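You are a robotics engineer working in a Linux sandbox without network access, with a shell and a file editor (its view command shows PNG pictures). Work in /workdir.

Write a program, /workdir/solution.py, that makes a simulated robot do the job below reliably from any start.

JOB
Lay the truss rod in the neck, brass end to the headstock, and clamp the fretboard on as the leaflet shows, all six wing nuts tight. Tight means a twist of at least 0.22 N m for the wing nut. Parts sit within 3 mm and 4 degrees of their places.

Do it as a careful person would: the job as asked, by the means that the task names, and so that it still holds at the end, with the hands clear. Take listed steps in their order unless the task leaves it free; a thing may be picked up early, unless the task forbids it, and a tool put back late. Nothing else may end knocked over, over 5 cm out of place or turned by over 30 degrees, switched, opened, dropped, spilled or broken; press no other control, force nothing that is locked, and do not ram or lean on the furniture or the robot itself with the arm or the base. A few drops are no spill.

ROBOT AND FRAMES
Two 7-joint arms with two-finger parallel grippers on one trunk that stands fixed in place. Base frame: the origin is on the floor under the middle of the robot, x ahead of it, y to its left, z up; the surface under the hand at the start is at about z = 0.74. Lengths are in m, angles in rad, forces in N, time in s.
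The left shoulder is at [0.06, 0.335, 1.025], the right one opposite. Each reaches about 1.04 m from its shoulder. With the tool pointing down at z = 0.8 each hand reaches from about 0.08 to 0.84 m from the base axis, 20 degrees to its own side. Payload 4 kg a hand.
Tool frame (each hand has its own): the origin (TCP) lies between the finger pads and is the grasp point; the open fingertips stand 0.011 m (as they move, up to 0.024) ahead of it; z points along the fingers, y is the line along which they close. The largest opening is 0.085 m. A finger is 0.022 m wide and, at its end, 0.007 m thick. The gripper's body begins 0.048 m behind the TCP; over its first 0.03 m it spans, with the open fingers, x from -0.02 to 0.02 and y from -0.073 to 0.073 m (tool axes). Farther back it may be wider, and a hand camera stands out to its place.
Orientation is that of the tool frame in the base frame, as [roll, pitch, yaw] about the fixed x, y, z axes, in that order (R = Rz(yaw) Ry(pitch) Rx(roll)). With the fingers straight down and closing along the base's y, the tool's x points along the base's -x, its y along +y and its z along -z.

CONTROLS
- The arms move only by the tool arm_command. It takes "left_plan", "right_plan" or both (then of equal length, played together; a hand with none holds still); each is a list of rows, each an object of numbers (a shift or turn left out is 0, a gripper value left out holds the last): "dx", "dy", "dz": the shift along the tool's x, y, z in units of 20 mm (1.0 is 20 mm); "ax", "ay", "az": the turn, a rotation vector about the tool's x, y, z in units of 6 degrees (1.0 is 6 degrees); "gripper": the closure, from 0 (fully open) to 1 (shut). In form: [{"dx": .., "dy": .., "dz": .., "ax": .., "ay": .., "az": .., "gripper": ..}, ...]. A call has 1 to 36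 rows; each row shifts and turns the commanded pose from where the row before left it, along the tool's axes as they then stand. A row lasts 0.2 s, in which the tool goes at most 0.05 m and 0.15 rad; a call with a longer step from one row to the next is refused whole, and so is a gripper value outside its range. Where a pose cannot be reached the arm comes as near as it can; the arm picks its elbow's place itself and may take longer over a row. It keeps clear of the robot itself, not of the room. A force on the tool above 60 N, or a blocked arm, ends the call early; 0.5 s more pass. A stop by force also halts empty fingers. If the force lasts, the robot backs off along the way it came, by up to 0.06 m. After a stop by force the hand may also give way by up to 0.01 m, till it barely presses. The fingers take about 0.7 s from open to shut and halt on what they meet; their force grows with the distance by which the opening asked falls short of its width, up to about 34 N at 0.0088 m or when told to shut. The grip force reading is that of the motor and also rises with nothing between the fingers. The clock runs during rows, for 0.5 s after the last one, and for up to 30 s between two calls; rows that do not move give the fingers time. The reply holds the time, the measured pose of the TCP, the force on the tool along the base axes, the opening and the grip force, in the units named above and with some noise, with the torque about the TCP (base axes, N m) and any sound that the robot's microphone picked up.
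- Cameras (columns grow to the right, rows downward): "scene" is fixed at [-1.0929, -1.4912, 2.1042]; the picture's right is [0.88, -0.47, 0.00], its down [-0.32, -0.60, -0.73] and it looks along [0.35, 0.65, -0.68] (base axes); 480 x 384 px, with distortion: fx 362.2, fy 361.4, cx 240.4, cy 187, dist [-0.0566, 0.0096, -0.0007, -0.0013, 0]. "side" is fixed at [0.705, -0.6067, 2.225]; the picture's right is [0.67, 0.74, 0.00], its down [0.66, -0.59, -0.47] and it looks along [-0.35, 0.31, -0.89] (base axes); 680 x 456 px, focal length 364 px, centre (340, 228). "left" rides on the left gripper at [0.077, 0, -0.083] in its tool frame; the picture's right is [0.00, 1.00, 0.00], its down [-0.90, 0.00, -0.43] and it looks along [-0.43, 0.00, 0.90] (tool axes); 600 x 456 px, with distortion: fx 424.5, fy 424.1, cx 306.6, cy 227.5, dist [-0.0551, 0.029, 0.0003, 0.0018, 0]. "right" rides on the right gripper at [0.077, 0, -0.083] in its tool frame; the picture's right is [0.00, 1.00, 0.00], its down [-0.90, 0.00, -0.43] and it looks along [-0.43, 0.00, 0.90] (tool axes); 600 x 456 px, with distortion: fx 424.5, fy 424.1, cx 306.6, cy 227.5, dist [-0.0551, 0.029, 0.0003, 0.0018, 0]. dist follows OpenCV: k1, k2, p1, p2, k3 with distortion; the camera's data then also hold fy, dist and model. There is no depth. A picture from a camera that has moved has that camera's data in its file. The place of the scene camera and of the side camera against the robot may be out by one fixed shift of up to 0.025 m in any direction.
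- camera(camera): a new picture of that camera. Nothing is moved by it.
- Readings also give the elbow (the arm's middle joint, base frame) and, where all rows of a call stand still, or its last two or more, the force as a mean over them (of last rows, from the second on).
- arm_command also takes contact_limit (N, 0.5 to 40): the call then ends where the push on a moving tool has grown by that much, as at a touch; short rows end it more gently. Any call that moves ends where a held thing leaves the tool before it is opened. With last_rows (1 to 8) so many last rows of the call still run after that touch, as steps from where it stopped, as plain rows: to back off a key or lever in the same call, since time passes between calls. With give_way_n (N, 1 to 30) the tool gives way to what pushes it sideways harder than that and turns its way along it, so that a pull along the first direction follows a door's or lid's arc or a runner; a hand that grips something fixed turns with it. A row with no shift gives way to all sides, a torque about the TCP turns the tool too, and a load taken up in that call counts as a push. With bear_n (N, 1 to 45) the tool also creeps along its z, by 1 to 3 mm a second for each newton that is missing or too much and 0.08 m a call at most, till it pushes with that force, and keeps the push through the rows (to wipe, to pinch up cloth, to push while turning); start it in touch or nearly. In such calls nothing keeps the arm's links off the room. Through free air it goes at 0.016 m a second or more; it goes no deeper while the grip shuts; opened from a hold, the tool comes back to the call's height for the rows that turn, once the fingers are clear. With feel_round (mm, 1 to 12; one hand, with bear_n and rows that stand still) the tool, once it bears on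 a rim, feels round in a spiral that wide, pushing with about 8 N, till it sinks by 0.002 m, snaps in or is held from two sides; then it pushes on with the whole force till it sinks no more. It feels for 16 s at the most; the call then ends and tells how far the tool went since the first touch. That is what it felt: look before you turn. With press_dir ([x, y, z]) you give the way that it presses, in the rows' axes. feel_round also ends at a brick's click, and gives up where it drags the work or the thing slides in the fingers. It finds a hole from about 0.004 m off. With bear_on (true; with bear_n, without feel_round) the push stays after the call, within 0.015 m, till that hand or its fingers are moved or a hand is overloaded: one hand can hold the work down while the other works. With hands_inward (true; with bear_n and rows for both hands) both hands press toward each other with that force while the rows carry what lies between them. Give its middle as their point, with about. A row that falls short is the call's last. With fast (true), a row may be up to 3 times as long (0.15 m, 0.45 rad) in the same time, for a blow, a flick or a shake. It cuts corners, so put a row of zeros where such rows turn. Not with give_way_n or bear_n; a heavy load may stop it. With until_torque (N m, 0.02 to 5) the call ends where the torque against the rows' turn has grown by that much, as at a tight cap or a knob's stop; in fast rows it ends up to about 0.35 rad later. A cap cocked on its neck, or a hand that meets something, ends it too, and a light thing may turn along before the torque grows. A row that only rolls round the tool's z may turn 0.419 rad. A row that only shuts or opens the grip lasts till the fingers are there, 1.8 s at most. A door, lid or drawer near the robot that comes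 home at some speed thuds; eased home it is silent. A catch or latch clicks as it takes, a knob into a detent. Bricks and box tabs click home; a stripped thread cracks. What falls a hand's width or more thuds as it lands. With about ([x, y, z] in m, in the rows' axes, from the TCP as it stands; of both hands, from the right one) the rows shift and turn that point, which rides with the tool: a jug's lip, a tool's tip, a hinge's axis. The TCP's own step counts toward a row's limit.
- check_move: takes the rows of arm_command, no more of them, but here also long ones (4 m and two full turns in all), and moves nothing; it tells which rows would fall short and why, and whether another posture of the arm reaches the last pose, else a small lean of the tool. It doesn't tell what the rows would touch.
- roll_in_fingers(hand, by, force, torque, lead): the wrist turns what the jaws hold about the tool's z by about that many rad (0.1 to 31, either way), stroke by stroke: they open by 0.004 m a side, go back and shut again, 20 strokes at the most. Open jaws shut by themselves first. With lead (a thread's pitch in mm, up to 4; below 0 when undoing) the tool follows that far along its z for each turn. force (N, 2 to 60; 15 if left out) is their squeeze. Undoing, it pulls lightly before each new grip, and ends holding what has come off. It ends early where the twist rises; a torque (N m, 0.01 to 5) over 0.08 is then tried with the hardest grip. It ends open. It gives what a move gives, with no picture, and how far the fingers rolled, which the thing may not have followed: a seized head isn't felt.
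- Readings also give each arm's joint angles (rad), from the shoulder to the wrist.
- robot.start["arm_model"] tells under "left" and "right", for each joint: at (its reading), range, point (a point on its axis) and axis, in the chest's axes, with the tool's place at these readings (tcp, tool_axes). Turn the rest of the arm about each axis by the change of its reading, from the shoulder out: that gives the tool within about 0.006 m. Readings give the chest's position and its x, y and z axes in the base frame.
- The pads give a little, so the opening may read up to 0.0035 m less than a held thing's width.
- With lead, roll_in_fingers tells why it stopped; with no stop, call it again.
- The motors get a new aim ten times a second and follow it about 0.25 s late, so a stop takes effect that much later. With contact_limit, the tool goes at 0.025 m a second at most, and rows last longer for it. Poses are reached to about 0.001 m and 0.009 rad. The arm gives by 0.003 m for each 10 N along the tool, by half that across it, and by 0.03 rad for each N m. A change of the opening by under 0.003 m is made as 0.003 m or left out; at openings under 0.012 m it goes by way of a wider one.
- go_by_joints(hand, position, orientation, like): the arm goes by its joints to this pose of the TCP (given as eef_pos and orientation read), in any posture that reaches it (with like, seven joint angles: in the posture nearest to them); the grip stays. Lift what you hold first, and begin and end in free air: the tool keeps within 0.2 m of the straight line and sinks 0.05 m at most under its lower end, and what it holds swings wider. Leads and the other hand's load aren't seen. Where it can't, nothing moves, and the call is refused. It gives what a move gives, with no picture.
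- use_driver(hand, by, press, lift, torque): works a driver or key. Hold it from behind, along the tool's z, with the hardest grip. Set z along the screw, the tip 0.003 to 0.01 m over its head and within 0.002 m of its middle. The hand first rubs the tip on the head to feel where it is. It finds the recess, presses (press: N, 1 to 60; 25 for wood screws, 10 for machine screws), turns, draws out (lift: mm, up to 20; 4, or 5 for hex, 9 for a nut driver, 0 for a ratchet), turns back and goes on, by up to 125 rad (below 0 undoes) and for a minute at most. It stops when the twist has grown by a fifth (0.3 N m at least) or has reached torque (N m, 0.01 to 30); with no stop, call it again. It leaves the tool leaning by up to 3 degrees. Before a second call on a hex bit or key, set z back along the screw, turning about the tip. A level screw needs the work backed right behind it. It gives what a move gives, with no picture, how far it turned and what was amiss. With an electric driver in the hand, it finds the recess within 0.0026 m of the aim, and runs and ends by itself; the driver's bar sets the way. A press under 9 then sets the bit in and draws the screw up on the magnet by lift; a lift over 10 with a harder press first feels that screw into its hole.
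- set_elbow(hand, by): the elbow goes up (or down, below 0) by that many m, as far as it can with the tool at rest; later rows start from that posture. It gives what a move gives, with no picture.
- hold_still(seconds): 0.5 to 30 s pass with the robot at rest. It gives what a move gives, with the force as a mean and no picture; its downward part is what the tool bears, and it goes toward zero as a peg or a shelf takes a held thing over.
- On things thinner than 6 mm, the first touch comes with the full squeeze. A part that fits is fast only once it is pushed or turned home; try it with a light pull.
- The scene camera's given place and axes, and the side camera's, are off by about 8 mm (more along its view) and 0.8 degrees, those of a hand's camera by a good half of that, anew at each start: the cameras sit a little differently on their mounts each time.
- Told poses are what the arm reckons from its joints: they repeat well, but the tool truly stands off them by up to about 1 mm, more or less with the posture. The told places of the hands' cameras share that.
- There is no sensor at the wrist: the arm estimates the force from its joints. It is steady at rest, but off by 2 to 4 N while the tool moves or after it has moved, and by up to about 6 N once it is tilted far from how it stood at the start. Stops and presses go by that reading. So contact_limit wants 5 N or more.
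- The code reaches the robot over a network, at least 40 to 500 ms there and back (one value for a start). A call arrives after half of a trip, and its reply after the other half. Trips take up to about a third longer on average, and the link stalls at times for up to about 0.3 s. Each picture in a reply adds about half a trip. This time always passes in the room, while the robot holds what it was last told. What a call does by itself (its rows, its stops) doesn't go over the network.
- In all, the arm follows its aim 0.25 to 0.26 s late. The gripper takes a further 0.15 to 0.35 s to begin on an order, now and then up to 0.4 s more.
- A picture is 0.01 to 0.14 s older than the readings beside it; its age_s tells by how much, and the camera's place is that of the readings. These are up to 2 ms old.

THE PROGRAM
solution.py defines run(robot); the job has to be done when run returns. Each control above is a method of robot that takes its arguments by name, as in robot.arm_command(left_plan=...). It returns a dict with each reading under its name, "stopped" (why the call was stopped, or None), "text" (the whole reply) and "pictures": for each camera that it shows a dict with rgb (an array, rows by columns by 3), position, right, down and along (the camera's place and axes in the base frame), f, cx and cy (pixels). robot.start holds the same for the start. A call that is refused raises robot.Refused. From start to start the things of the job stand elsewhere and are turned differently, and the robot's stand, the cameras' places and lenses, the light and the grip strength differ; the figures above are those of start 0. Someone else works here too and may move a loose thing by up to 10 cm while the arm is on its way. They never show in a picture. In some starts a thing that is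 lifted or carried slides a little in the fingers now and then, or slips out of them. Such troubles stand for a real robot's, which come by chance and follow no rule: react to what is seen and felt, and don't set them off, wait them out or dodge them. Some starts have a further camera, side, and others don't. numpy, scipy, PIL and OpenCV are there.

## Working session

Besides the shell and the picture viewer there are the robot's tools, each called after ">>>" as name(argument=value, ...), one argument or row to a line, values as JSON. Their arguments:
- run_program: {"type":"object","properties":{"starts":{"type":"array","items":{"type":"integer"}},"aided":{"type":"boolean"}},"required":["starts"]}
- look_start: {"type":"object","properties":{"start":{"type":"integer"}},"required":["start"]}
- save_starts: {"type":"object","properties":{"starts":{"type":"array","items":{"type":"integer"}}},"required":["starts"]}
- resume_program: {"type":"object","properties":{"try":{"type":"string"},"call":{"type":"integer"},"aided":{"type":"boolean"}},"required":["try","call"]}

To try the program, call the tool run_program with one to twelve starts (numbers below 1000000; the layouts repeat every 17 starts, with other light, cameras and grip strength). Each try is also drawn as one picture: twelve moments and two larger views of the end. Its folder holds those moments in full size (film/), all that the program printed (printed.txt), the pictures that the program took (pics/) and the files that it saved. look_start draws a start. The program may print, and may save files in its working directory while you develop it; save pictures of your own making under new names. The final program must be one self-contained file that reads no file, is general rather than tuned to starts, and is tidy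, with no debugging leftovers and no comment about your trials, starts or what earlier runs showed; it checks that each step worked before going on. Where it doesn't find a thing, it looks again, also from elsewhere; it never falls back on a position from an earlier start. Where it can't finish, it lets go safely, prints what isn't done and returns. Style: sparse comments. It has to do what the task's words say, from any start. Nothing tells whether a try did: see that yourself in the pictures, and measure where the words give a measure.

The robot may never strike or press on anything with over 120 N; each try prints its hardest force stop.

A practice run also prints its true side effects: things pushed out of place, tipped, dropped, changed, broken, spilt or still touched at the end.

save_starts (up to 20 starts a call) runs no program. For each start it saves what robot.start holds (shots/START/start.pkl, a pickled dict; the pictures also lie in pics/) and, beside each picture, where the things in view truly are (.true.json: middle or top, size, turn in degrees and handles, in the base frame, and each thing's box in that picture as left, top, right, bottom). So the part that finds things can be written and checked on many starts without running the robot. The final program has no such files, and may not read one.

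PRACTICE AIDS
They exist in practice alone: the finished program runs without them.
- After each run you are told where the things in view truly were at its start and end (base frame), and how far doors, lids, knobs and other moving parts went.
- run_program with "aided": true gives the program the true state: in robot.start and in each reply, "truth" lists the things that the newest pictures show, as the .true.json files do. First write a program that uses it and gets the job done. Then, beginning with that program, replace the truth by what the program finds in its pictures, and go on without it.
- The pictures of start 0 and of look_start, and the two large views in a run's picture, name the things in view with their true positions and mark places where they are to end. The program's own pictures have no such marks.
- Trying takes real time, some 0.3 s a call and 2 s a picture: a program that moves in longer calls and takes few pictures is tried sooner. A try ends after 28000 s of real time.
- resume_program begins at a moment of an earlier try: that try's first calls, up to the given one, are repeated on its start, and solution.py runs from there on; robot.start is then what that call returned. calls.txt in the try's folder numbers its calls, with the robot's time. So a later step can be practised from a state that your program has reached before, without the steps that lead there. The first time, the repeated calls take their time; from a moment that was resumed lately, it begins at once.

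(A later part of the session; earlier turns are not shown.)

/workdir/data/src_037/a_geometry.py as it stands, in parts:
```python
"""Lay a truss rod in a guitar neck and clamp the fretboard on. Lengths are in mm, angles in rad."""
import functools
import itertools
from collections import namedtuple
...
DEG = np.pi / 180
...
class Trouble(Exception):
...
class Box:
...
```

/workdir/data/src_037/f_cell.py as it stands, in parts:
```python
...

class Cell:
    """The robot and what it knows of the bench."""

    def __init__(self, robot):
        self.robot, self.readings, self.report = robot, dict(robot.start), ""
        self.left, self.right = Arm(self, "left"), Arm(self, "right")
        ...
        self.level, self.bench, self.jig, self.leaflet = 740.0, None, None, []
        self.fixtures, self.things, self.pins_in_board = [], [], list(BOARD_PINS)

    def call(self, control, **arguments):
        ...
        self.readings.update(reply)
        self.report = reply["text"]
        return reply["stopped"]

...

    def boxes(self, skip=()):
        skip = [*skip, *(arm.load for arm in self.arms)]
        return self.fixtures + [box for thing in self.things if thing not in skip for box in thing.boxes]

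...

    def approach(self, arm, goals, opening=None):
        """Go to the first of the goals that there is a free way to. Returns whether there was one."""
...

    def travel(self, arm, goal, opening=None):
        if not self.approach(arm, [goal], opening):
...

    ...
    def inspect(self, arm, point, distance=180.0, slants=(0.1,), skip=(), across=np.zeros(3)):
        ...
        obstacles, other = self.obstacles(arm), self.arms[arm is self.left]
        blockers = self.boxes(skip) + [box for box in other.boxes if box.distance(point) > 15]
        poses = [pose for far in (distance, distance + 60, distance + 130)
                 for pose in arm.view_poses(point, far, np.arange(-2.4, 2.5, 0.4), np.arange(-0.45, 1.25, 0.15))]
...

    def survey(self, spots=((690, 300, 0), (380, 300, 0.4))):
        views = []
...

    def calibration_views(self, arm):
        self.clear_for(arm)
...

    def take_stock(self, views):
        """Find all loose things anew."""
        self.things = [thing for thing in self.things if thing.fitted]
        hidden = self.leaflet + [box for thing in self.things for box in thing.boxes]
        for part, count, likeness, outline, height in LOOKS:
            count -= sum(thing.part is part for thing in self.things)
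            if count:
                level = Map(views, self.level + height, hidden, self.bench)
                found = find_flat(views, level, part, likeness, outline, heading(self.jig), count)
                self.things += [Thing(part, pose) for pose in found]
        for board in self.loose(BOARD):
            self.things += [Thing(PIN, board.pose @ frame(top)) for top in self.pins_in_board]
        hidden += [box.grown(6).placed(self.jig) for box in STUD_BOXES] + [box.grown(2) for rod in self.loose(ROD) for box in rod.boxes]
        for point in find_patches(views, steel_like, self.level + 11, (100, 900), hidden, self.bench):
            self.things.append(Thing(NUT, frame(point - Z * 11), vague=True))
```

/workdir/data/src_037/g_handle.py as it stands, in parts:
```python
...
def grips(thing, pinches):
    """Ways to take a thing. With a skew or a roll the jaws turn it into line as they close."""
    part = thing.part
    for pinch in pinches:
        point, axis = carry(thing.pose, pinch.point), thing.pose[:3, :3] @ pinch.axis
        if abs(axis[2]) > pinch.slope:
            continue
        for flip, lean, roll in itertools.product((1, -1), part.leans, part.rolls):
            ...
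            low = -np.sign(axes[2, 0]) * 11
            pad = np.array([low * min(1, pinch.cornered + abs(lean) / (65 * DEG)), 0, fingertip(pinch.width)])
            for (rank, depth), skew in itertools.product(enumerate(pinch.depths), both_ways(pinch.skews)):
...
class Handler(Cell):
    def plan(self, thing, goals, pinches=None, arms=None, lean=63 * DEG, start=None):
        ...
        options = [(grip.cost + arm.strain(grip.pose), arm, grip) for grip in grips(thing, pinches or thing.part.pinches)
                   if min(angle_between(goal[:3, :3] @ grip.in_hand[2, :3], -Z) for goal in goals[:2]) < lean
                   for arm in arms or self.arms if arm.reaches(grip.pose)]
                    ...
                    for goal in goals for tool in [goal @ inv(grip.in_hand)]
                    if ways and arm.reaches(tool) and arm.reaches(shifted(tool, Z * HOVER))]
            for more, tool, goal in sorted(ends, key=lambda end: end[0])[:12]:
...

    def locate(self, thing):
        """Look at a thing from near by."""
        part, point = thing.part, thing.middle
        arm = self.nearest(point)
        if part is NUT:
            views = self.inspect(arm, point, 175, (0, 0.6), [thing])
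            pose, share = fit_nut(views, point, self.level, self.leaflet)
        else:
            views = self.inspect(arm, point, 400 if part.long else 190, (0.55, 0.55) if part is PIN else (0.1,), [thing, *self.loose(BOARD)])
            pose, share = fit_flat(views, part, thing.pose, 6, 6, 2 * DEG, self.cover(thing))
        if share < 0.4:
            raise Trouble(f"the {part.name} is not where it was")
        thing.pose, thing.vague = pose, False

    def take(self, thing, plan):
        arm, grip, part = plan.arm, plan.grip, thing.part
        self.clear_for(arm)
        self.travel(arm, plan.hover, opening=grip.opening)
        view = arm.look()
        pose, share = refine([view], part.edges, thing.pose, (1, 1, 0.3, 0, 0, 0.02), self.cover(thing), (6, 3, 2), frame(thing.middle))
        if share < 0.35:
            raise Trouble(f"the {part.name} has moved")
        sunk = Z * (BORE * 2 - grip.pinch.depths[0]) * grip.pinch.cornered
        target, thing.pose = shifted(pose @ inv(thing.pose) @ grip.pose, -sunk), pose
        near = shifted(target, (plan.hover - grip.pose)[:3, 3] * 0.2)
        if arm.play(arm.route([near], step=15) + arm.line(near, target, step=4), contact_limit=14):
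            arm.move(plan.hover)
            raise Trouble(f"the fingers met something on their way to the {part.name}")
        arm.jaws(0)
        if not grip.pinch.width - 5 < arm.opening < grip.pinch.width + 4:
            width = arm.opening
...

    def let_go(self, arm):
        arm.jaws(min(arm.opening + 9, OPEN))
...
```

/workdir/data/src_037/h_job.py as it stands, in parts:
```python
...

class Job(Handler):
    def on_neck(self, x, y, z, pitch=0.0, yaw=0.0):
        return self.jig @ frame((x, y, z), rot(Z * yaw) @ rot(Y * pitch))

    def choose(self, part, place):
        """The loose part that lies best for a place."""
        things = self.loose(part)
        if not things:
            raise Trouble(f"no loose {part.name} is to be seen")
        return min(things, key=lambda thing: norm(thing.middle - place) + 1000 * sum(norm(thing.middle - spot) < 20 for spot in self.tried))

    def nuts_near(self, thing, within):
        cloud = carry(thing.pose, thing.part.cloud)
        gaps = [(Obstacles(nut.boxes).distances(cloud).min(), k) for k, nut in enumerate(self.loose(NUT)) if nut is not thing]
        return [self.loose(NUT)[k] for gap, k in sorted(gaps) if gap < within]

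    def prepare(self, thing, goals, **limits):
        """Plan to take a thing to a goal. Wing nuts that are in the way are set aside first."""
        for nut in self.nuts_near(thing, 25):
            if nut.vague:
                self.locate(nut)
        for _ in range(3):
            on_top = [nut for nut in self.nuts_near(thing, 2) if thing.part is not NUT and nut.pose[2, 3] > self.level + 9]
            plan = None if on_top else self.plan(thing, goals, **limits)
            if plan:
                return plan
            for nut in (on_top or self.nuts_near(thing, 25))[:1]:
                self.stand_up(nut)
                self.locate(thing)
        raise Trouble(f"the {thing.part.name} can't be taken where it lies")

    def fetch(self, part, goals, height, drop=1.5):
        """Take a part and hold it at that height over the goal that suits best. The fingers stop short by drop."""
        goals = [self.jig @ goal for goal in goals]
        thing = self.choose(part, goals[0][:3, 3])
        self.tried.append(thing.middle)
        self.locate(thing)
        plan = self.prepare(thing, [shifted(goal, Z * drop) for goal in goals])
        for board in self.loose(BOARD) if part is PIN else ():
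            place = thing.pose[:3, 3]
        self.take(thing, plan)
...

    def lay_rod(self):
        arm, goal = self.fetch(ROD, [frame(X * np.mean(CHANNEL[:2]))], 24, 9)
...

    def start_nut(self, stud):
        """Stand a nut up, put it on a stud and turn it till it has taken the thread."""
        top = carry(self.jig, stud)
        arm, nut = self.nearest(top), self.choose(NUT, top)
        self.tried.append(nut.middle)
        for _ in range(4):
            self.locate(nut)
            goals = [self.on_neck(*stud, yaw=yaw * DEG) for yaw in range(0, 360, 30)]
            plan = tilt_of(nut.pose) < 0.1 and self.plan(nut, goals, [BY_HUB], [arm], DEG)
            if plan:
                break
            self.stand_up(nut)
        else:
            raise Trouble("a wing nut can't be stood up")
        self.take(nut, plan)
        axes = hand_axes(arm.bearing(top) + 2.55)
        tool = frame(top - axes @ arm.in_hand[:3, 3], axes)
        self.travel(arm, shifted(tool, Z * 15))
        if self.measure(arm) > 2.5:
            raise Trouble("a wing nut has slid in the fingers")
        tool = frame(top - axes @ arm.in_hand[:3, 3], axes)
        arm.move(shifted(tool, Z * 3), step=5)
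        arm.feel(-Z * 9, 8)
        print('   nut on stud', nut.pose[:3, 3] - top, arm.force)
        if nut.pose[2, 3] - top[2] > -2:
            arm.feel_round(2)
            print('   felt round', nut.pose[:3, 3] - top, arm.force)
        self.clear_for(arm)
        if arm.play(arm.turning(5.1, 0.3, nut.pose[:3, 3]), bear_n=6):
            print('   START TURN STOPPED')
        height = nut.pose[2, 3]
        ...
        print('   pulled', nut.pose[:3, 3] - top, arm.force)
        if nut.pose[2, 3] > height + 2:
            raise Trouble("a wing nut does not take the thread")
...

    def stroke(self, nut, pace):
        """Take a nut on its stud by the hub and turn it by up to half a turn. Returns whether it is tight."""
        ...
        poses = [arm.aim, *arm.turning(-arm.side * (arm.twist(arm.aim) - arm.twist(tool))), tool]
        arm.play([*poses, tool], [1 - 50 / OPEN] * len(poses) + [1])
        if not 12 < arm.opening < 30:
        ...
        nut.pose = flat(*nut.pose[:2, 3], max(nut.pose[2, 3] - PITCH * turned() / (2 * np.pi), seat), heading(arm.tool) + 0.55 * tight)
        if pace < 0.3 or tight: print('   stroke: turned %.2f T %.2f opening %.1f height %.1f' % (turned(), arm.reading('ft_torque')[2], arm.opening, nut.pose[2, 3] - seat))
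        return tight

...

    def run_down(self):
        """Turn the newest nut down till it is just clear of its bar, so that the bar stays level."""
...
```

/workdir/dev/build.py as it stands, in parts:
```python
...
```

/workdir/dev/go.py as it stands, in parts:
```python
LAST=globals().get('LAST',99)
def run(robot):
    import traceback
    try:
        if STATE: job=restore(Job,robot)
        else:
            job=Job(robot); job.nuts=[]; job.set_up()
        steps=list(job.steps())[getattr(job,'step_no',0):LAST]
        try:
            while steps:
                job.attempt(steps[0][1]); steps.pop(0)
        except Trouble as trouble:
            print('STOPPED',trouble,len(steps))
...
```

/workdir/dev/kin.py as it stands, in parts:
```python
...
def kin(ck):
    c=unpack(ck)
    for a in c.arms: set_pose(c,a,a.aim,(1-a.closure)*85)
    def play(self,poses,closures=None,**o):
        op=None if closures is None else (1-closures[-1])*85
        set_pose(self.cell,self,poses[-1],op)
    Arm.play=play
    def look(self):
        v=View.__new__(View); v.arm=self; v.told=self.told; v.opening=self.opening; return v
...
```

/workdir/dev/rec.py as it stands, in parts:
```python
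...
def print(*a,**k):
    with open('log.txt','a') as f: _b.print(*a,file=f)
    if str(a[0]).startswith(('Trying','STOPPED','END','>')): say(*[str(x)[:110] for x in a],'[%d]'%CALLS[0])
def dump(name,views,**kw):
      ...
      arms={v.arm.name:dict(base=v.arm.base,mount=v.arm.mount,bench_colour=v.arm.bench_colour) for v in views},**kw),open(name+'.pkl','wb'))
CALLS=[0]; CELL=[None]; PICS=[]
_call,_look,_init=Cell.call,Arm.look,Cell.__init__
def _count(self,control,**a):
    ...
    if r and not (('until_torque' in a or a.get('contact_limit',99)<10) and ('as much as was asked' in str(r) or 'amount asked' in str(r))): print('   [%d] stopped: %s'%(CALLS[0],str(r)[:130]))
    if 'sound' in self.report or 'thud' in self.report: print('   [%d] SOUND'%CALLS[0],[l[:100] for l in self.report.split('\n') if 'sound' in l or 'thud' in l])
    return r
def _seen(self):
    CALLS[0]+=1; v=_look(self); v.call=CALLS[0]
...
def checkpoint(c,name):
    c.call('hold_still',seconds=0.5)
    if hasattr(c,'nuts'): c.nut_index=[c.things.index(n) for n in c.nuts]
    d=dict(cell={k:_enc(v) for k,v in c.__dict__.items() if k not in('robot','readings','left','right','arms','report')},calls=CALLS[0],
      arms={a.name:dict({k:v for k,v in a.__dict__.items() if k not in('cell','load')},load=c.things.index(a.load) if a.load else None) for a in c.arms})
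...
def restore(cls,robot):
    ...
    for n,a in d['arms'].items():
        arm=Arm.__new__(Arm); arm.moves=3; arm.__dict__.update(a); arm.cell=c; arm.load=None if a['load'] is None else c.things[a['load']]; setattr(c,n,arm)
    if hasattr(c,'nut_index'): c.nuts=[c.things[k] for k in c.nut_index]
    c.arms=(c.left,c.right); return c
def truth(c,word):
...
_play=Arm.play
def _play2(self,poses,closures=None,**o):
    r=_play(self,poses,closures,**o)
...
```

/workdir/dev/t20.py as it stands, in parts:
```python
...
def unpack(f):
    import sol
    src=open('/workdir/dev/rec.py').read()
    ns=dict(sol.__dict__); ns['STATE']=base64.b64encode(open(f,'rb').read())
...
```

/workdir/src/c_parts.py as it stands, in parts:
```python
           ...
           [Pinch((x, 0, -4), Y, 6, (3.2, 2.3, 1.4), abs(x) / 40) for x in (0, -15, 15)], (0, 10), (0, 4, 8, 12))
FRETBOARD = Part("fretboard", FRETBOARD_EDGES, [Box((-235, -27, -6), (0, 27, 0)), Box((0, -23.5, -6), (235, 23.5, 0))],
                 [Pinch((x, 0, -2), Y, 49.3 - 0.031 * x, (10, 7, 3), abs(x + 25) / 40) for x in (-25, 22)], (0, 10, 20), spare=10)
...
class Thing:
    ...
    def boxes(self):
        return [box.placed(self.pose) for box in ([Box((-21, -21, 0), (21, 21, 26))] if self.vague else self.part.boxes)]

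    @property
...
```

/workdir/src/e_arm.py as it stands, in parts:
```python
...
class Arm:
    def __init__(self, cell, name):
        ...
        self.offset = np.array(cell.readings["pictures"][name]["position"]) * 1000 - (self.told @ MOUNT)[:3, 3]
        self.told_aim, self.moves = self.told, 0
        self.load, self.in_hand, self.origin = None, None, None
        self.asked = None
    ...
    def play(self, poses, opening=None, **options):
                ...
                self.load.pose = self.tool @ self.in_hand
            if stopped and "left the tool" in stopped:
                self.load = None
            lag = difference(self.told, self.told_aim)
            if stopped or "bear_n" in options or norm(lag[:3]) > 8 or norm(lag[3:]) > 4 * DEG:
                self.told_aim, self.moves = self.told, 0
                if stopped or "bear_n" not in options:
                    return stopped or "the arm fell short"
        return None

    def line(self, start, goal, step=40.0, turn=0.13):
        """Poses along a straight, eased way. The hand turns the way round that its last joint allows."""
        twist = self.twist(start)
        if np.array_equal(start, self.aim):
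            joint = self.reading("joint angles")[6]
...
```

```bash
cd /workdir && cat > /tmp/e2.py <<'EOF'
import sys; sys.path.insert(0,'dev')
from ed import *
sub('src/e_arm.py','''                self.told_aim, self.moves = self.told, 0
                if stopped or''','''                self.told_aim, self.moves, self.asked = self.told, 0, None
                if stopped or''')
F='src/f_cell.py'
sub(F,'''class Cell:
''','''# Spots that the left hand's camera looks at to cover its half of the bench: x, y, distance and slant.
SURVEYS = [[(690, 300, 530, 0), (380, 300, 530, 0.4)],
           [(400, 130, 430, 0.35), (760, 130, 430, 0.2), (760, 460, 430, 0.2), (400, 460, 430, 0.35)]]


class Cell:
''','''self.robot, self.readings, self.report = robot, dict(robot.start), ""''','''self.robot, self.readings = robot, dict(robot.start)''',
'''self.fixtures, self.things, self.pins_in_board = [], [], list(BOARD_PINS)''','''self.fixtures, self.things, self.surveys = [], [], itertools.cycle(SURVEYS)''',
'''        self.report = reply["text"]
''','')
cut(F,'    def approach(self','    def travel(','''    def unwind(self, arm):
        """Bring an arm back into its plain posture, by way of a pose in which shoulder and wrist are nearly straight."""
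        place = (633, 335 * arm.side, 1090)
        way = self.way(arm, frame(place, hand_axes(arm.level_heading(arm.aim), 48 * DEG, 0)))
        if way:
            arm.play(arm.route(way))
        if arm.tool[2, 3] > 980:
            with contextlib.suppress(Trouble):
                arm.take_posture(frame(place, hand_axes(0, 48 * DEG)), PLAIN_POSTURE)

    def approach(self, arm, goals, opening=None):
        """Go to the first of the goals that there is a free way to. Returns whether there was one."""
        long_load = arm.load and arm.load.part.long
        for unwind, options in zip((arm.contorted and not arm.load, not long_load), itertools.tee(goals)):
            barred = []
            for goal in options:
                if len(barred) > 7:
                    break
                if any(norm(difference(goal, other) * (1, 1, 1, 150, 150, 150)) < 60 for other in barred):
                    continue
                if unwind and not barred:
                    self.unwind(arm)
                way = self.way(arm, goal, opening or 0)
                if way and arm.can_follow(arm.route(way)):
                    arm.move(*way, opening=opening, **(dict(step=22, turn=0.06) if long_load else {}))
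                    return True
                barred.append(goal)
        return False

''')
sub(F,'''        blockers = self.boxes(skip) + [box for box in other.boxes if box.distance(point) > 15]
''','''        blockers = [box for box in self.boxes(skip) if box.distance(point + Z * 8) > 3]
        blockers += [box for box in other.boxes if box.distance(point) > 15]
''')
cut(F,'    def survey(','    def calibration_views','''    def survey(self):
        views, spots = [], next(self.surveys)
        for arm in self.arms:
            self.clear_for(arm)
            for x, y, distance, slant in spots:
                poses = arm.view_poses((x, y * arm.side, self.level), distance, (0,), slant + np.array([0, -0.1, 0.1, -0.2, 0.2]))
                if self.approach(arm, poses, OPEN):
                    views.append(arm.look())
        if len({view.arm for view in views}) < 2:
            raise Trouble("the bench can't be looked over")
        return views

    def set_up(self):
        """Find the jig and the room around it, and calibrate the hands' cameras on it."""
        self.fixtures = [Box((200, -900, 0), (1100, 900, self.level + 110))]
        for arm in self.arms:
            arm.base, arm.mount = np.eye(4), MOUNT
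        views = self.survey()
        for arm in self.arms:
            arm.bench_colour = bench_colour([view for view in views if view.arm is arm], self.level)
        self.jig = find_jig(views, self.level)
        if self.jig is None:
            raise Trouble("the neck in its jig is not to be seen")
        self.calibrate([view for arm in self.arms[::-1] for view in self.calibration_views(arm)])
        self.bench = find_bench(views, self.level)
        leaflet = find_leaflet(views, self.bench)
        self.leaflet = [] if leaflet is None else [LEAFLET_BOX.placed(leaflet)]
        self.fixtures = [Box((200, -1000, 600), (1300, 1000, self.level)), *self.leaflet,
                         *(box.placed(self.jig) for box in JIG_BOXES + STUD_BOXES)]
        self.take_stock(views)
        self.fixtures += [box.placed(thing.pose) for thing in self.loose(FRETBOARD) for box in REST_BOXES]

''')
cut(F,'    def take_stock',None,'''    def take_stock(self, views):
        """Find all loose things anew. A flat part that isn't found stays listed where it was last seen."""
        before, self.things = self.things, [thing for thing in self.things if thing.fitted]
        for part, count, likeness, outline, heights in LOOKS:
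            hidden = self.leaflet + [box for thing in self.fitted(part) for box in thing.boxes]
            count -= len(self.fitted(part))
            maps = (Map(views, self.level + height, hidden, self.bench) for height in heights)
            found = find_flat(views, maps, part, likeness, outline, heading(self.jig), count) if count else []
            missed = [thing.pose for thing in before if thing.part is part and not thing.fitted
                      and all(norm(thing.pose[:2, 3] - pose[:2, 3]) > 20 for pose in found)]
            self.things += [Thing(part, pose) for pose in (found + missed)[:count]]
        hidden = self.leaflet + [box.grown(6).placed(self.jig) for box in STUD_BOXES]
        if len(self.fitted(PIN)) < 2:
            self.things += [Thing(PIN, board.pose @ frame(top)) for board in self.loose(BOARD) for top in BOARD_PINS]
        hidden += [box.grown(2) for thing in self.things if thing.fitted or thing.part in (ROD, PIN) for box in thing.boxes]
        for part, count, likeness, height, areas in ((NUT, 6, steel_like, 11, (100, 900)), (PIN, 2, brass_like, 3, (50, 260))):
            if len(self.fitted(part)) < count:
                points = find_patches(views, likeness, self.level + height, areas, hidden, self.bench)
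                self.things += [Thing(part, frame(point - part.cloud.mean(0)), vague=True) for point in points]
''')
sub(F,'''    def boxes(self, skip=()):
''','''    def fitted(self, part):
        return [thing for thing in self.things if thing.part is part and thing.fitted]

    def boxes(self, skip=()):
''')
sub('src/a_geometry.py','import functools\n','import contextlib\nimport functools\n')
sub('src/c_parts.py','''        return [box.placed(self.pose) for box in ([Box((-21, -21, 0), (21, 21, 26))] if self.vague else self.part.boxes)]
''','''        if self.vague:
            return [Box((-21, -21, -11), (21, 21, 15), frame(self.middle))]
        return [box.placed(self.pose) for box in self.part.boxes]
''')

G='src/g_handle.py'
sub(G,'''        if abs(axis[2]) > pinch.slope:
''','''        if abs(axis[2]) > pinch.slope or pinch.sink and point[2] - floor > pinch.depths[0] + 3:
''','''    part = thing.part
    for pinch in pinches:''','''    part, floor = thing.part, carry(thing.pose, thing.part.cloud)[:, 2].min()
    for pinch in pinches:''','''low * min(1, pinch.cornered + abs(lean) / (65 * DEG))''','''low * (1 if pinch.sink else min(1, abs(lean) / (65 * DEG)))''')
cut(G,'    def locate(self','    def take(self','''    def locate(self, thing):
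        """Look at a thing from near by. Returns whether it is there."""
        part, point, cover = thing.part, thing.middle, self.cover(thing)
        arm, distance, skip = self.nearest(point), 400 if part.long else 180, [thing, *self.loose(BOARD)]
        views = self.inspect(arm, point, distance, (0, 0.6) if thing.vague or part is NUT else (0.55, 0.55) if part is PIN else (0.1,), skip)
        if not views:
            return False
        if part is NUT:
            pose, share = fit_nut(views, point, self.level, self.leaflet)
        elif thing.vague:
            pose, share = fit_lying_pin(views, point, self.level, self.leaflet)
        else:
            pose, share = fit_flat(views, part, thing.pose, 6, 6, 2 * DEG, cover)
            if share < 0.65:
                pose, share = fit_askew(views + self.inspect(arm, point, distance, (0.7,), skip), part, thing.pose, cover)
        if share < 0.4:
            return False
        thing.pose, thing.vague = pose, False
        for other in self.loose(part):
            if other is not thing and norm(other.middle - thing.middle) < (22 if other.vague else 6):
                self.things.remove(other)
        return True

    def find(self, thing):
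        if not self.locate(thing):
            raise Trouble(f"the {thing.part.name} is not where it was")
        if thing not in self.things:
            self.things.append(thing)

''')
sub(G,'''        sunk = Z * (BORE * 2 - grip.pinch.depths[0]) * grip.pinch.cornered
''','''        sunk = Z * grip.pinch.sink
''')
cut(G,'    def let_go(self',None,'''    def fit_load(self, arm, views):
        thing, part = arm.load, arm.load.part
        hidden = arm.boxes[len(HAND_BODY)::4] + [box.placed(self.jig) for box in STUD_BOXES]
        pads, turn = arm.tool @ frame(Z * (fingertip(arm.opening) - 4)), min(14 / norm(part.cloud).max(), 0.4)
        starts = (thing.pose, search(views, part.edges, thing.pose, (9, 0, 9, 0, turn, 0), hidden, pads))
        fits = [refine(views, part.edges, start, (2, 0.3, 2, 0.003, turn / 2, 0.004), hidden, about=pads) for start in starts]
        return fits[int(fits[1][1] > fits[0][1] + 0.05)]

    def measure(self, arm):
        """Find how a load lies in the hand. The other hand looks as well if it is long or has slid. Returns how far it has."""
        thing, part, other = arm.load, arm.load.part, self.arms[arm is self.left]
        views = [arm.look()]
        if part.long:
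            end = carry(thing.pose, X * 190 * np.sign(-arm.side * thing.pose[1, 0]))
            views += self.inspect(other, end, 170, (0.75, 0), [thing])
        else:
            pose, share = self.fit_load(arm, views)
            if share > 0.45 and part.apart(pose, thing.pose) < 2.2:
                return 0
            views += self.inspect(other, thing.middle, 200, (0.9,), [thing], arm.tool[:3, 0])
        pose, share = self.fit_load(arm, views)
        if share < 0.35:
            raise Trouble(f"the {part.name} is not seen in the hand")
        slid = part.apart(pose, thing.pose)
        thing.pose, arm.in_hand = pose, inv(arm.tool) @ pose
        return slid

    def lower(self, arm, goal, entry):
        """Lower a load over pins or into a hole that it meets at the height entry. Returns whether it went down."""
        part, tool = arm.load.part, goal @ inv(arm.in_hand)
        floor = carry(goal, part.cloud)[:, 2].min()
        short = max(0, floor + 1 - carry(tool, hand_clouds(round(arm.opening))[0])[:, 2].min())
        arm.move(shifted(tool, Z * (entry + 3)), step=5)
        if part.long:
            arm.square_up(shifted(tool, Z * (entry + 3)))
        arm.slide([-Z * 2, -Z * 4, *(rot(Z * 1.25 * k) @ X * 0.9 - Z * (4 + 0.25 * k) for k in range(10)), -Z * 6.5])
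        arm.feel(-Z * max(entry - 2.5 - short, 1), 8)
        for width in (2, 4):
            if arm.tool[2, 3] - tool[2, 3] > short + 0.25 * entry:
                arm.feel_round(width)
        if arm.tool[2, 3] - tool[2, 3] > short + 0.25 * entry or not arm.load:
            return False
        # A long part that rests on one pin tips in the fingers with hardly any force.
        return not part.long or part.apart(self.fit_load(arm, [arm.look()])[0], goal) < entry - 2

    def let_go(self, arm):
        arm.jaws(min(arm.opening + 9, OPEN))
        arm.load = None
        arm.move(shifted(arm.aim, Z * HOVER), step=20)

    def set_down(self, arm, goal):
        tool = goal @ inv(arm.in_hand)
        self.travel(arm, shifted(tool, Z * 30))
        if arm.load.part is PIN and abs(goal[2, 2]) > 0.9:
            self.lower(arm, goal, 11)
        else:
            arm.move(shifted(tool, Z * 6), step=12)
            arm.feel(-Z * 7.5)
        self.let_go(arm)

    def resting(self, thing, lie=np.eye(4), count=3):
        """Poses of a thing, lying that way, at the clearest places on the bench between the robot and the jig."""
        around = Obstacles(self.boxes([thing])[1:])
        spots = np.array([(self.jig[0, 3] - x, y, self.level) for x in range(120, 221, 20) for y in range(-300, 301, 25)])
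        gaps = around.distances(spots + Z * 5).min(0)
        cost = np.abs(spots[:, 1]) / 150 + np.abs(spots[:, 0] - 390) / 150 + 3 * np.maximum(1 - gaps / 90, 0)
        chosen = []
        for spot in spots[np.argsort(cost)]:
            if all(norm(spot - other) > 70 for other in chosen):
                chosen.append(spot)
        lie = shifted(lie, -Z * carry(lie, np.concatenate([box.corners() for box in thing.part.boxes]))[:, 2].min())
        poses = [flat(*spot, yaw * DEG) @ lie for spot in chosen[:count] for yaw in range(0, 360, 30)]
        return [pose for pose in poses if around.gap([thing.part.cloud], pose) > 6]

    def plan_aside(self, thing):
        """Plan to set a thing down in front of the jig. A nut is stood up, or laid so that this can be done next."""
        upright = self.resting(thing)
        plan = self.plan(thing, upright)
        if plan or thing.part is not NUT:
            return plan
        lying = self.resting(thing, frame(Y * 10 + Z, rot(X * np.pi / 2)), 2)
        later = [(plan.cost, k) for k, pose in enumerate(lying) for plan in [self.plan(thing, upright, BY_TIPS, start=pose)] if plan]
        turned = frame(Z * 10, rot(Z * np.pi)) @ frame(-Z * 10)
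        return next(filter(None, (self.plan(thing, [lying[k], lying[k] @ turned]) for _, k in sorted(later))), None)

    def neighbours(self, thing, within):
        """The loose things near a thing that may be set aside, the nearest first."""
        cloud = carry(thing.pose, thing.part.cloud)
        gaps = {other: Obstacles(other.boxes).distances(cloud).min() for other in self.things
                if other is not thing and not other.fitted and other.part not in (BOARD, PIN)}
        return sorted((other for other in gaps if gaps[other] < within), key=gaps.get)

    def prepare(self, thing, make_plan):
        """Make a plan to take a thing. If there is none, it is set down in a better place, or its neighbours are."""
        for _ in range(5):
            self.find(thing)
            plan = make_plan()
            if not plan:
                for other in self.neighbours(thing, 25):
                    if other.vague and other in self.things and not self.locate(other):
                        self.things.remove(other)
                plan = make_plan()
            on_top = [other for other in self.neighbours(thing, 2) if other.middle[2] > thing.middle[2] + 8 and not other.vague]
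            if plan and not on_top:
                return plan
            for moved_thing in on_top or [thing, *self.neighbours(thing, 25)]:
                if moved_thing is not thing:
                    self.find(moved_thing)
                plan = self.plan_aside(moved_thing)
                if plan:
                    self.take(moved_thing, plan)
                    self.set_down(plan.arm, plan.goal)
                    break
            else:
                break
        raise Trouble(f"the {thing.part.name} can't be taken where it lies")
''')
EOF
python3 /tmp/e2.py
```

```text
(no output)
```

```bash
cd /workdir && cat > /tmp/e3.py <<'EOF'
import sys; sys.path.insert(0,'dev')
from ed import *
G='src/g_handle.py'
cut(G,'''        if share < 0.4:
            return False
        thing.pose, thing.vague''','    def take(self','''        twins = [other for other in self.loose(part) if other is not thing
                 and norm(other.middle - Thing(part, pose).middle) < (22 if other.vague else 6)]
        if share < 0.4 or not all(other.vague for other in twins):
            return False
        thing.pose, thing.vague = pose, False
        self.things = [other for other in self.things if other not in twins]
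        return True

    def find(self, thing):
        if not self.locate(thing):
            raise Trouble(f"the {thing.part.name} is not where it was")

''')
sub(G,'''carry(lie, np.concatenate([box.corners() for box in thing.part.boxes]))[:, 2].min())''','''carry(lie, thing.part.cloud)[:, 2].min())''',
'frame(Y * 10 + Z, rot(X * np.pi / 2))','frame(Y * 10, rot(X * np.pi / 2))',
'''        upright = self.resting(thing)
        plan = self.plan(thing, upright)
''','''        if thing.part is PIN:
            return self.plan(thing, self.resting(thing, frame(X * 15, rot(Y * np.pi / 2))))
        upright = self.resting(thing)
        plan = self.plan(thing, upright)
''',
'''if min(angle_between(goal[:3, :3] @ grip.in_hand[2, :3], -Z) for goal in goals[:2]) < lean''','''if any(angle_between(goal[:3, :3] @ grip.in_hand[2, :3], -Z) < lean for goal in goals[:2])''',
'''                    if ways and arm.reaches(tool) and''','''                    if ways and lean_of(tool) < lean and arm.reaches(tool) and''')
cut(G,'    def prepare(self',None,'''    def prepare(self, thing, make_plan):
        """Make a plan to take a thing. If there is none, it is set down in a better place, or its neighbours are."""
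        for _ in range(5):
            self.find(thing)
            for other in self.neighbours(thing, 25):
                if other.vague and other in self.things and not self.locate(other):
                    self.things.remove(other)
            on_top = [other for other in self.neighbours(thing, 2) if other.middle[2] > thing.middle[2] + 8]
            plan = None if on_top else make_plan()
            if plan:
                return plan
            if not any(self.set_aside(other, other is not thing) for other in on_top or [thing, *self.neighbours(thing, 25)]):
                break
        raise Trouble(f"the {thing.part.name} can't be taken where it lies")

    def set_aside(self, thing, look):
        if look:
            self.find(thing)
        plan = self.plan_aside(thing)
        if plan:
            self.take(thing, plan)
            self.set_down(plan.arm, plan.goal)
        return bool(plan)

    def unload(self, arm):
        """Put back what a hand holds, and take the hand up and away from it."""
        if arm.load:
            arm.jaws(0)
        if arm.load and arm.opening > 2 and arm.feel(Z * 20, 15, 2) > 10 and arm.load:
            self.set_down(arm, arm.origin)
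        elif arm.tool[2, 3] < self.level + 180:
            self.let_go(arm)
        arm.load = None
''')
H='src/h_job.py'
cut(H,'class Job(','    def lay_rod(','''class Job(Handler):
    def __init__(self, robot):
        super().__init__(robot)
        self.tried, self.offered = [], None

    def on_neck(self, x, y, z, pitch=0.0, yaw=0.0):
        return self.jig @ frame((x, y, z), rot(Z * yaw) @ rot(Y * pitch))

    def choose(self, part, place):
        """The loose part that lies nearest to a place, of those that have been tried least often."""
        def rank(thing):
            return sum(kind is part and norm(thing.middle - spot) < 20 for kind, spot in self.tried), norm(thing.middle - place)

        thing = min(self.loose(part), key=rank, default=None)
        if thing is None:
            raise Trouble(f"no loose {part.name} is to be seen")
        self.tried.append((part, thing.middle))
        return thing

    def fetch(self, part, goals, height, drop=1.5):
        """Take a part and hold it at that height over the goal that suits best. The fingers stop short by drop."""
        goals = [shifted(self.jig @ goal, Z * drop) for goal in goals]
        thing = self.choose(part, goals[0][:3, 3])
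        plan = self.prepare(thing, lambda: self.plan(thing, goals))
        self.take(thing, plan)
        goal = shifted(plan.goal, -Z * drop)
        self.travel(plan.arm, shifted(goal, Z * height) @ inv(plan.arm.in_hand))
        return plan.arm, goal

    def put(self, part, goals, entry, drop=1.5):
        """Put a part onto its pins or into its hole, which it meets at the height entry over its goal."""
        arm, goal = self.fetch(part, goals, entry + 10, drop)
        for again in range(3):
            self.measure(arm, again)
            if self.lower(arm, goal, entry):
                return self.leave(arm, goal)
            if arm.load:
                arm.move(shifted(goal, Z * (entry + 10)) @ inv(arm.in_hand), step=5)
        raise Trouble(f"the {part.name} does not go down")

    def leave(self, arm, goal):
        thing, self.offered = arm.load, (arm.load, goal)
        self.let_go(arm)
        if not self.seated(thing, goal, 0.6):
            raise Trouble(f"the {thing.part.name} does not lie in its place")

    def seated(self, thing, goal, slant):
        """Look from the side whether a thing lies in its place."""
        part, point, thing.pose = thing.part, goal[:3, 3], goal
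        views = self.inspect(self.nearest(point), point, 380 if part.long else 200, (slant,), [thing], self.jig[:3, 0] * part.long)
        hidden = [box.placed(self.jig) for box in STUD_BOXES] + [box.placed(shifted(self.jig, -Z * 3.5)) for box in JIG_BOXES]
        pose, share = refine(views, part.edges, goal, (1, 0.5, 3, 0.002, 0.01, 0.003), hidden)
        thing.fitted = share > 0.4 and part.apart(pose, goal) < 3.5
        return thing.fitted

''')
cut(H,'    def start_nut(','    def stroke(','''    def start_nut(self, stud):
        """Stand a nut up, put it on a stud and turn it till it has taken the thread."""
        top = carry(self.jig, stud)
        arm, nut = self.nearest(top), self.choose(NUT, top)
        goals = [self.on_neck(*stud, yaw=yaw * DEG) for yaw in range(0, 360, 30)]
        self.take(nut, self.prepare(nut, lambda: tilt_of(nut.pose) < 0.1 and self.plan(nut, goals, [BY_HUB], [arm], DEG)))
        axes = hand_axes(arm.bearing(top) + 2.55)
        tool = frame(top - axes @ arm.in_hand[:3, 3], axes)
        self.travel(arm, shifted(tool, Z * 15))
        if self.measure(arm) > 2.5:
            raise Trouble("a wing nut has slid in the fingers")
        self.clear_for(arm)
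        arm.move(frame(top + Z * 3 - axes @ arm.in_hand[:3, 3], axes), step=5)
        arm.feel(-Z * 9, 8)
        if nut.pose[2, 3] - top[2] > -2:
            arm.feel_round(2)
        first = heading(arm.tool)
        arm.play(arm.turning(5.1, 0.3, nut.pose[:3, 3]), bear_n=6)
        height, turned = nut.pose[2, 3], (first - heading(arm.tool)) % (2 * np.pi)
        arm.slide([Z * z for z in (1, 2, 3, 4, 4)])
        if nut.pose[2, 3] > height + 2 or not arm.load:
            raise Trouble("a wing nut does not take the thread")
        arm.slide([-Z * 2.5] * 2)
        arm.load, nut.fitted = None, True
        nut.pose = flat(*top[:2], top[2] - LEAD_IN - PITCH * turned / (2 * np.pi), heading(nut.pose))

    def nut_on(self, stud):
        return min(self.fitted(NUT), key=lambda nut: norm(nut.middle - carry(self.jig, stud)))

''')
sub(H,'''        arm.play([*poses, tool], [1 - 50 / OPEN] * len(poses) + [1])''','''        arm.play([*poses, tool], [50] * len(poses) + [0])''')
sub(H,'''        if pace < 0.3 or tight: print('   stroke: turned %.2f T %.2f opening %.1f height %.1f' % (turned(), arm.reading('ft_torque')[2], arm.opening, nut.pose[2, 3] - seat))
''','')
cut(H,'    def run_down(',None,'''    def run_down(self, stud):
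        """Turn a nut down till it is just clear of its bar, so that the bar stays level."""
        nut = self.nut_on(stud)
        for _ in range(14):
            if nut.pose[2, 3] < self.jig[2, 3] + BAR_TOP + PITCH or self.stroke(nut, 0.39):
                break
        self.release(nut)

    def tighten(self, stud):
        nut = self.nut_on(stud)
        tight = any(self.stroke(nut, 0.2) for _ in range(12))
        self.release(nut)
        if not tight:
            raise Trouble("a wing nut does not get tight")

    def steps(self):
        step = functools.partial

        def places(point, yaws):
            return [flat(*point, yaw * DEG) for yaw in yaws]

        yield "finding the jig and the parts", self.set_up
        yield "laying the truss rod", self.lay_rod
        for hole in PIN_HOLES:
            goals = [goal @ end for goal in places(hole + Z * PIN_TOP, range(0, 360, 15)) for end in (np.eye(4), PIN_FLIP)]
            yield "setting the locating pins", step(self.put, PIN, goals, 30 - PIN_TOP)
        yield "laying the fretboard", step(self.put, FRETBOARD, places(Z * 6, [0]), PIN_TOP, 8)
        yield "laying the caul", step(self.put, CAUL, places(Z * 30, [0, 180]), PIN_TOP - 6)
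        for x in STUDS[::2, 0]:
            yield "laying the clamp bars", step(self.put, BAR, places((x, 0, BAR_TOP), [90, -90]), STUD_TOP - 30)
        for stud in STUDS:
            yield "screwing on the wing nuts", step(self.start_nut, stud)
            yield "screwing on the wing nuts", step(self.run_down, stud)
        for stud in STUDS[[3, 2, 1, 0, 5, 4, 3, 2, 1, 0]]:
            yield "tightening the wing nuts", step(self.tighten, stud)

    def recover(self):
        """Empty the hands and look again. Returns whether the part that was let go last lies in its place after all."""
        offered, self.offered = self.offered, None
        for arm in self.arms:
            self.unload(arm)
        if offered and self.seated(*offered, 0.3):
            return True
        if self.bench:
            self.take_stock(self.survey())
        return False

    def attempt(self, step, tries=8):
        """Returns whether the step got done."""
        self.offered = None
        for again in range(tries):
            try:
                if not (again and self.recover()):
                    step()
                return True
            except Trouble as trouble:
                print(f"Setback: {trouble}.")
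        return False

    def withdraw(self):
        for arm in self.arms:
            with contextlib.suppress(Trouble):
                self.unload(arm)
            with contextlib.suppress(Trouble):
                if arm.load:
                    arm.feel(Z * (self.level - arm.tool[2, 3]), 8, 4)
                    self.let_go(arm)
                self.park(arm)


def run(robot):
    job = Job(robot)
    steps = list(job.steps())
    while steps and job.attempt(steps[0][1]):
        steps.pop(0)
    job.withdraw()
    print(f"Not done: {', '.join(dict.fromkeys(name for name, _ in steps))}." if steps else "Done.")
''')
sub(G,'''    def measure(self, arm):
        """Find how a load lies in the hand. The other hand looks as well if it is long or has slid. Returns how far it has."""
        thing, part, other = arm.load, arm.load.part, self.arms[arm is self.left]
''','''    def measure(self, arm, closely=False):
        """Find how a load lies in the hand. The other hand looks as well if it is long or has slid. Returns how far it has."""
        if not arm.load:
            raise Trouble("a part has slipped out of the fingers")
        thing, part, other = arm.load, arm.load.part, self.arms[arm is self.left]
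''','''            if share > 0.45 and part.apart(pose, thing.pose) < 2.2:''','''            if share > 0.45 and part.apart(pose, thing.pose) < 2.2 and not closely:''')
sub('src/c_parts.py','''BOARD = Part(''','''PIN_FLIP = frame(-Z * 30, rot(Y * np.pi))
BOARD = Part(''')
EOF
python3 /tmp/e3.py
```

```text
Traceback (most recent call last):
  File "/tmp/e3.py", line 241, in <module>
    sub('src/c_parts.py','''BOARD = Part(''','''PIN_FLIP = frame(-Z * 30, rot(Y * np.pi))
    ~~~^^^^^^^^^^^^^^^^^^^^^^^^^^^^^^^^^^^^^^^^^^^^^^^^^^^^^^^^^^^^^^^^^^^^^^^^^^^^^^^^^^
  File "/workdir/dev/ed.py", line 4, in sub
    assert s.count(a)==1,(p,a,s.count(a)); s=s.replace(a,b)
           ^^^^^^^^^^^^^
AssertionError: ('src/c_parts.py', 'BOARD = Part(', 2)
```

```bash
cd /workdir && cat > /tmp/e4.py <<'EOF'
import sys; sys.path.insert(0,'dev')
from ed import *
G='src/g_handle.py';H='src/h_job.py'
sub('src/c_parts.py','''\nBOARD = Part(''','''\nPIN_FLIP = frame(-Z * 30, rot(Y * np.pi))
BOARD = Part(''')
cut('src/e_arm.py','''            if stopped and "left the tool" in stopped:''','    def line(','''            lag = difference(self.told, self.told_aim)
            if not stopped and "bear_n" not in options and (norm(lag[:3]) > 8 or norm(lag[3:]) > 4 * DEG):
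                stopped = "the arm fell short"
            if stopped or "bear_n" in options:
                self.told_aim, self.moves, self.asked = self.told, 0, None
            if stopped and self.load and "left the tool" in stopped:
                name, self.load = self.load.part.name, None
                raise Trouble(f"the {name} slipped out of the fingers")
            if stopped:
                return stopped
        return None

''')
sub(G,'''        if not arm.load:
            raise Trouble("a part has slipped out of the fingers")
''','',' or not arm.load:\n            return False',':\n            return False',' > 10 and arm.load:',' > 10:')
sub(H,'''            if arm.load:
                arm.move(shifted(goal, Z * (entry + 10))''','''            arm.move(shifted(goal, Z * (entry + 10))''',' > height + 2 or not arm.load:',' > height + 2:',
'''        thing, self.offered = arm.load, (arm.load, goal)
''','''        thing = arm.load
''','''        return plan.arm, goal
''','''        self.offered = thing, goal
        return plan.arm, goal
''','''        offered, self.offered = self.offered, None
''','''        offered, self.offered = not (self.left.load or self.right.load) and self.offered, None
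''','''            except Trouble as trouble:
                print(f"Setback''','''            except (Trouble, ValueError) as trouble:
                print(f"Setback''')
open('dev/go.py','w').write('''LAST=globals().get('LAST',99)
def run(robot):
    import traceback
    try:
        job=restore(Job,robot) if STATE else Job(robot)
        steps=list(job.steps())[getattr(job,'step_no',-1)+1:LAST+1]
        while steps and job.attempt(steps[0][1]): steps.pop(0)
        job.withdraw()
        print('END t=%.0f calls %d'%(job.readings['t'],CALLS[0]), 'NOT DONE %d'%len(steps) if steps else 'done')
    except Exception as e:
        print(traceback.format_exc()); print('STOPPED crash',repr(e))
''')
sub('dev/rec.py',"('Trying','STOPPED'","('Setback','STOPPED'",
"""    if 'sound' in self.report or 'thud' in self.report: print('   [%d] SOUND'%CALLS[0],[l[:100] for l in self.report.split('\\n') if 'sound' in l or 'thud' in l])
""","""    text=self.readings['text']
    if control=='check_move':
        CALLS[0]+=CHECK_COUNTS-1
        if 'short' in text: print('   [%d] vetoed: %s'%(CALLS[0],text[:5]+text[text.find('('):][:100]))
    elif 'sound' in text or 'thud' in text or 'crack' in text: print('>  SOUND',[l[:100] for l in text.split('\\n') if 'sound' in l or 'thud' in l or 'crack' in l])
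""","CALLS=[0];","CHECK_COUNTS=1; CALLS=[0];",
"""    if hasattr(c,'nuts'): c.nut_index=[c.things.index(n) for n in c.nuts]
""","","not in('robot','readings','left','right','arms','report')","not in('robot','readings','left','right','arms','report','surveys','offered','tried')",
"""    if hasattr(c,'nut_index'): c.nuts=[c.things[k] for k in c.nut_index]
""","""    c.tried=[]; c.offered=None; c.surveys=itertools.cycle(SURVEYS[::-1])
""","arm.moves=3;","arm.moves=3; arm.asked=None;")
cut('dev/rec.py','def _play2(',None,'''def _play2(self,poses,opening=None,**o):
    r=_play(self,poses,opening,**o)
    if r=='the arm fell short' or VERBOSE>0:
        print('   [%d] %s rows %d %s -> %s lean %.0f miss %s joints %s F %s'%(CALLS[0],self.name,len(poses),o,self.tool[:3,3],lean_of(self.tool)/DEG,difference(self.tool,poses[-1])*[1,1,1,57,57,57],self.reading('joint angles'),self.force))
    return r
Arm.play=_play2
_attempt=Job.attempt
def _attempt2(self,step,*a,**k):
    name=getattr(step,'func',step).__name__; self.step_no=getattr(self,'step_no',-1)
    if name not in('tighten','run_down','set_up') or self.step_no==20: checkpoint(self,'%02d'%self.step_no)
    print('## step',self.step_no,name,'call',CALLS[0],'t=%.0f'%self.readings['t'],flush=True)
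    def step2():
        try: step()
        except ValueError:
            import traceback; print(traceback.format_exc()); raise
    r=_attempt(self,step2,*a,**k); self.step_no+=1; return r
Job.attempt=_attempt2
def wrap_method(cls,name,after,before=lambda *a,**k:None):
    f=getattr(cls,name)
    @functools.wraps(f)
    def g(self,*a,**k):
        b=before(self,*a,**k); r=f(self,*a,**k); after(self,b,r,*a,**k); return r
    setattr(cls,name,g)
LASTFIT=[None]
def _keep(name):
    f=globals()[name]
    def g(*a,**k):
        LASTFIT[0]=f(*a,**k); return LASTFIT[0]
    globals()[name]=g
for _n in('refine','fit_nut','fit_askew','fit_lying_pin'): _keep(_n)
_D=[1,1,1,57,57,57]
wrap_method(Arm,'feel_round',lambda s,b,r,*a,**k:print('   [%d] felt round: moved %s'%(CALLS[0],s.tool[:3,3]-b)),lambda s,*a,**k:s.tool[:3,3])
wrap_method(Cell,'unwind',lambda s,b,r,arm:print('   [%d] unwound %s %s -> %s at %s'%(CALLS[0],arm.name,b,arm.reading('joint angles'),arm.tool[:3,3].round())),lambda s,arm:arm.reading('joint angles'))
wrap_method(Cell,'take_stock',lambda s,b,r,v:print('   [%d] stock'%CALLS[0],' '.join('%s(%.0f,%.0f,%.0f)'%(t.part.name.split()[-1][:4],*t.middle) for t in s.things if not t.fitted)))
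wrap_method(Handler,'locate',lambda s,b,r,t:(not r or LASTFIT[0][1]<.7 or norm(t.middle-b)>8) and print('   [%d] locate %s %s share %.2f at %s moved %.1f'%(CALLS[0],t.part.name,r,LASTFIT[0][1],t.middle.round(),norm(t.middle-b))),lambda s,t:t.middle)
wrap_method(Handler,'fit_load',lambda s,b,r,arm,v:print('   [%d] in hand, %d views: share %.2f slid %.1f %s'%(CALLS[0],len(v),r[1],arm.load.part.apart(r[0],arm.load.pose),(difference(inv(arm.tool)@r[0],arm.in_hand)*_D).round(1))))
wrap_method(Handler,'lower',lambda s,b,r,arm,goal,e:print('   [%d] lowered %s: off %s F %s'%(CALLS[0],r,(arm.load.pose-goal)[:3,3].round(1),arm.force)))
wrap_method(Job,'seated',lambda s,b,r,t,goal,sl:print('   [%d] seated %s %s share %.2f off %.1f %s'%(CALLS[0],t.part.name,r,LASTFIT[0][1],t.part.apart(LASTFIT[0][0],goal),(difference(LASTFIT[0][0],goal)*_D).round(1))))
wrap_method(Job,'stroke',lambda s,b,r,nut,pace:(r or pace<.3) and print('   [%d] stroke: tight %s turned %.2f T %.2f opening %.1f height %.1f'%(CALLS[0],r,(b-nut.pose[2,3])/PITCH*6.28,s.nearest(nut.middle).reading('ft_torque')[2],s.nearest(nut.middle).opening,nut.pose[2,3]-s.jig[2,3]-BAR_TOP)),lambda s,nut,pace:nut.pose[2,3])
''')
sub('dev/kin.py',"(1-a.closure)*85)","85)","def play(self,poses,closures=None,**o):","def play(self,poses,opening=None,**o):","op=None if closures is None else (1-closures[-1])*85","op=None if opening is None else np.ravel(opening)[-1]","    Arm.play=play\n","    Arm.play=play; Arm.can_follow=lambda s,p:True\n")
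EOF
python3 /tmp/e4.py && python3 dev/build.py && python3 -m pyflakes dev/sol.py 2>&1 | head; grep -c . runs/038_start21/calls.txt; grep -n check_move runs/038_start21/calls.txt | head -3; tail -3 runs/038_start21/calls.txt; grep "## step" runs/037_start21/log.txt | tail -3;  grep "## step" runs/037_start28/log.txt | tail -1
```

```text
python3.13: No module named pyflakes
325
272:272 635.2 s check_move
275:275 640.2 s check_move
278:278 647.5 s check_move
323 734.9 s arm_command
324 736.9 s check_move
325 742.9 s arm_command
## step 8 start_nut call 215 t=473
## step 9 run_down call 246 t=548
## step 10 start_nut call 271 t=635
## step 3 put call 107 t=236
```

```bash
cd /workdir && python3 dev/build.py LAST=6 rec.py runs/037_start28/ck_03.pkl go.py
```

```text
resume at call 107
```

>>> resume_program(
  try="037_start28",
  call=107,
)

```text
start 28: the program ran to its end; ended at 433 s after 107 calls; force stops 0; side effects: none; picture: runs/039_start28/film.png
truly, at the start (base frame, m): blue truss rod middle [0.758, 0.321, 0.745], turned -92.0 degrees; slotted rosewood fretboard middle [0.691, 0.347, 0.76], turned -87.0 degrees; long maple caul middle [0.68, -0.139, 0.752], turned -90.0 degrees; brass locating pin middle [0.579, -0.247, 0.766], turned -85.0 degrees; brass locating pin middle [0.584, -0.303, 0.766], turned -85.0 degrees; red clamp bar middle [0.751, 0.024, 0.746], turned -8.0 degrees; red clamp bar middle [0.747, -0.162, 0.746], turned -9.0 degrees; red clamp bar middle [0.745, -0.344, 0.746], turned -1.0 degrees; wing nut middle [0.906, -0.16, 0.748], turned -153.0 degrees; wing nut middle [0.486, -0.253, 0.757], turned -19.0 degrees; wing nut middle [0.377, -0.428, 0.748], turned 42.0 degrees; wing nut middle [0.656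, -0.434, 0.748], turned 124.0 degrees; wing nut middle [0.908, -0.348, 0.748], turned -79.0 degrees; wing nut middle [0.592, -0.202, 0.757], turned 160.0 degrees; wing nut board middle [0.534, -0.28, 0.75], turned -85.0 degrees; neck clamping jig middle [0.557, 0.19, 0.79], turned -90.0 degrees
truly, at the end (base frame, m): blue truss rod middle [0.557, 0.114, 0.783], turned -90.0 degrees; slotted rosewood fretboard middle [0.557, 0.105, 0.791], turned -90.0 degrees; long maple caul middle [0.558, 0.105, 0.806], turned -90.0 degrees; red clamp bar middle [0.558, -0.045, 0.824], turned -90.0 degrees; red clamp bar middle [0.747, -0.162, 0.746], turned -9.0 degrees; red clamp bar middle [0.745, -0.344, 0.746], turned -1.0 degrees; wing nut middle [0.906, -0.16, 0.748], turned -153.0 degrees; wing nut middle [0.489, -0.254, 0.757], turned -19.0 degrees; wing nut middle [0.377, -0.428, 0.748], turned 42.0 degrees; wing nut middle [0.656, -0.434, 0.748], turned 124.0 degrees; wing nut middle [0.908, -0.348, 0.748], turned -79.0 degrees; wing nut middle [0.595, -0.203, 0.757], turned 160.0 degrees; short tone bar middle [0.432, -0.608, 0.747], turned 2.0 degrees; long tone bar middle [0.442, -0.652, 0.747], turned -1.0 degrees; short brace middle [0.567, -0.564, 0.745], turned 0.0 degrees; red-marked cross brace middle [0.497, -0.698, 0.747], turned 0.0 degrees
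END t=433 calls 214 done [214]
```

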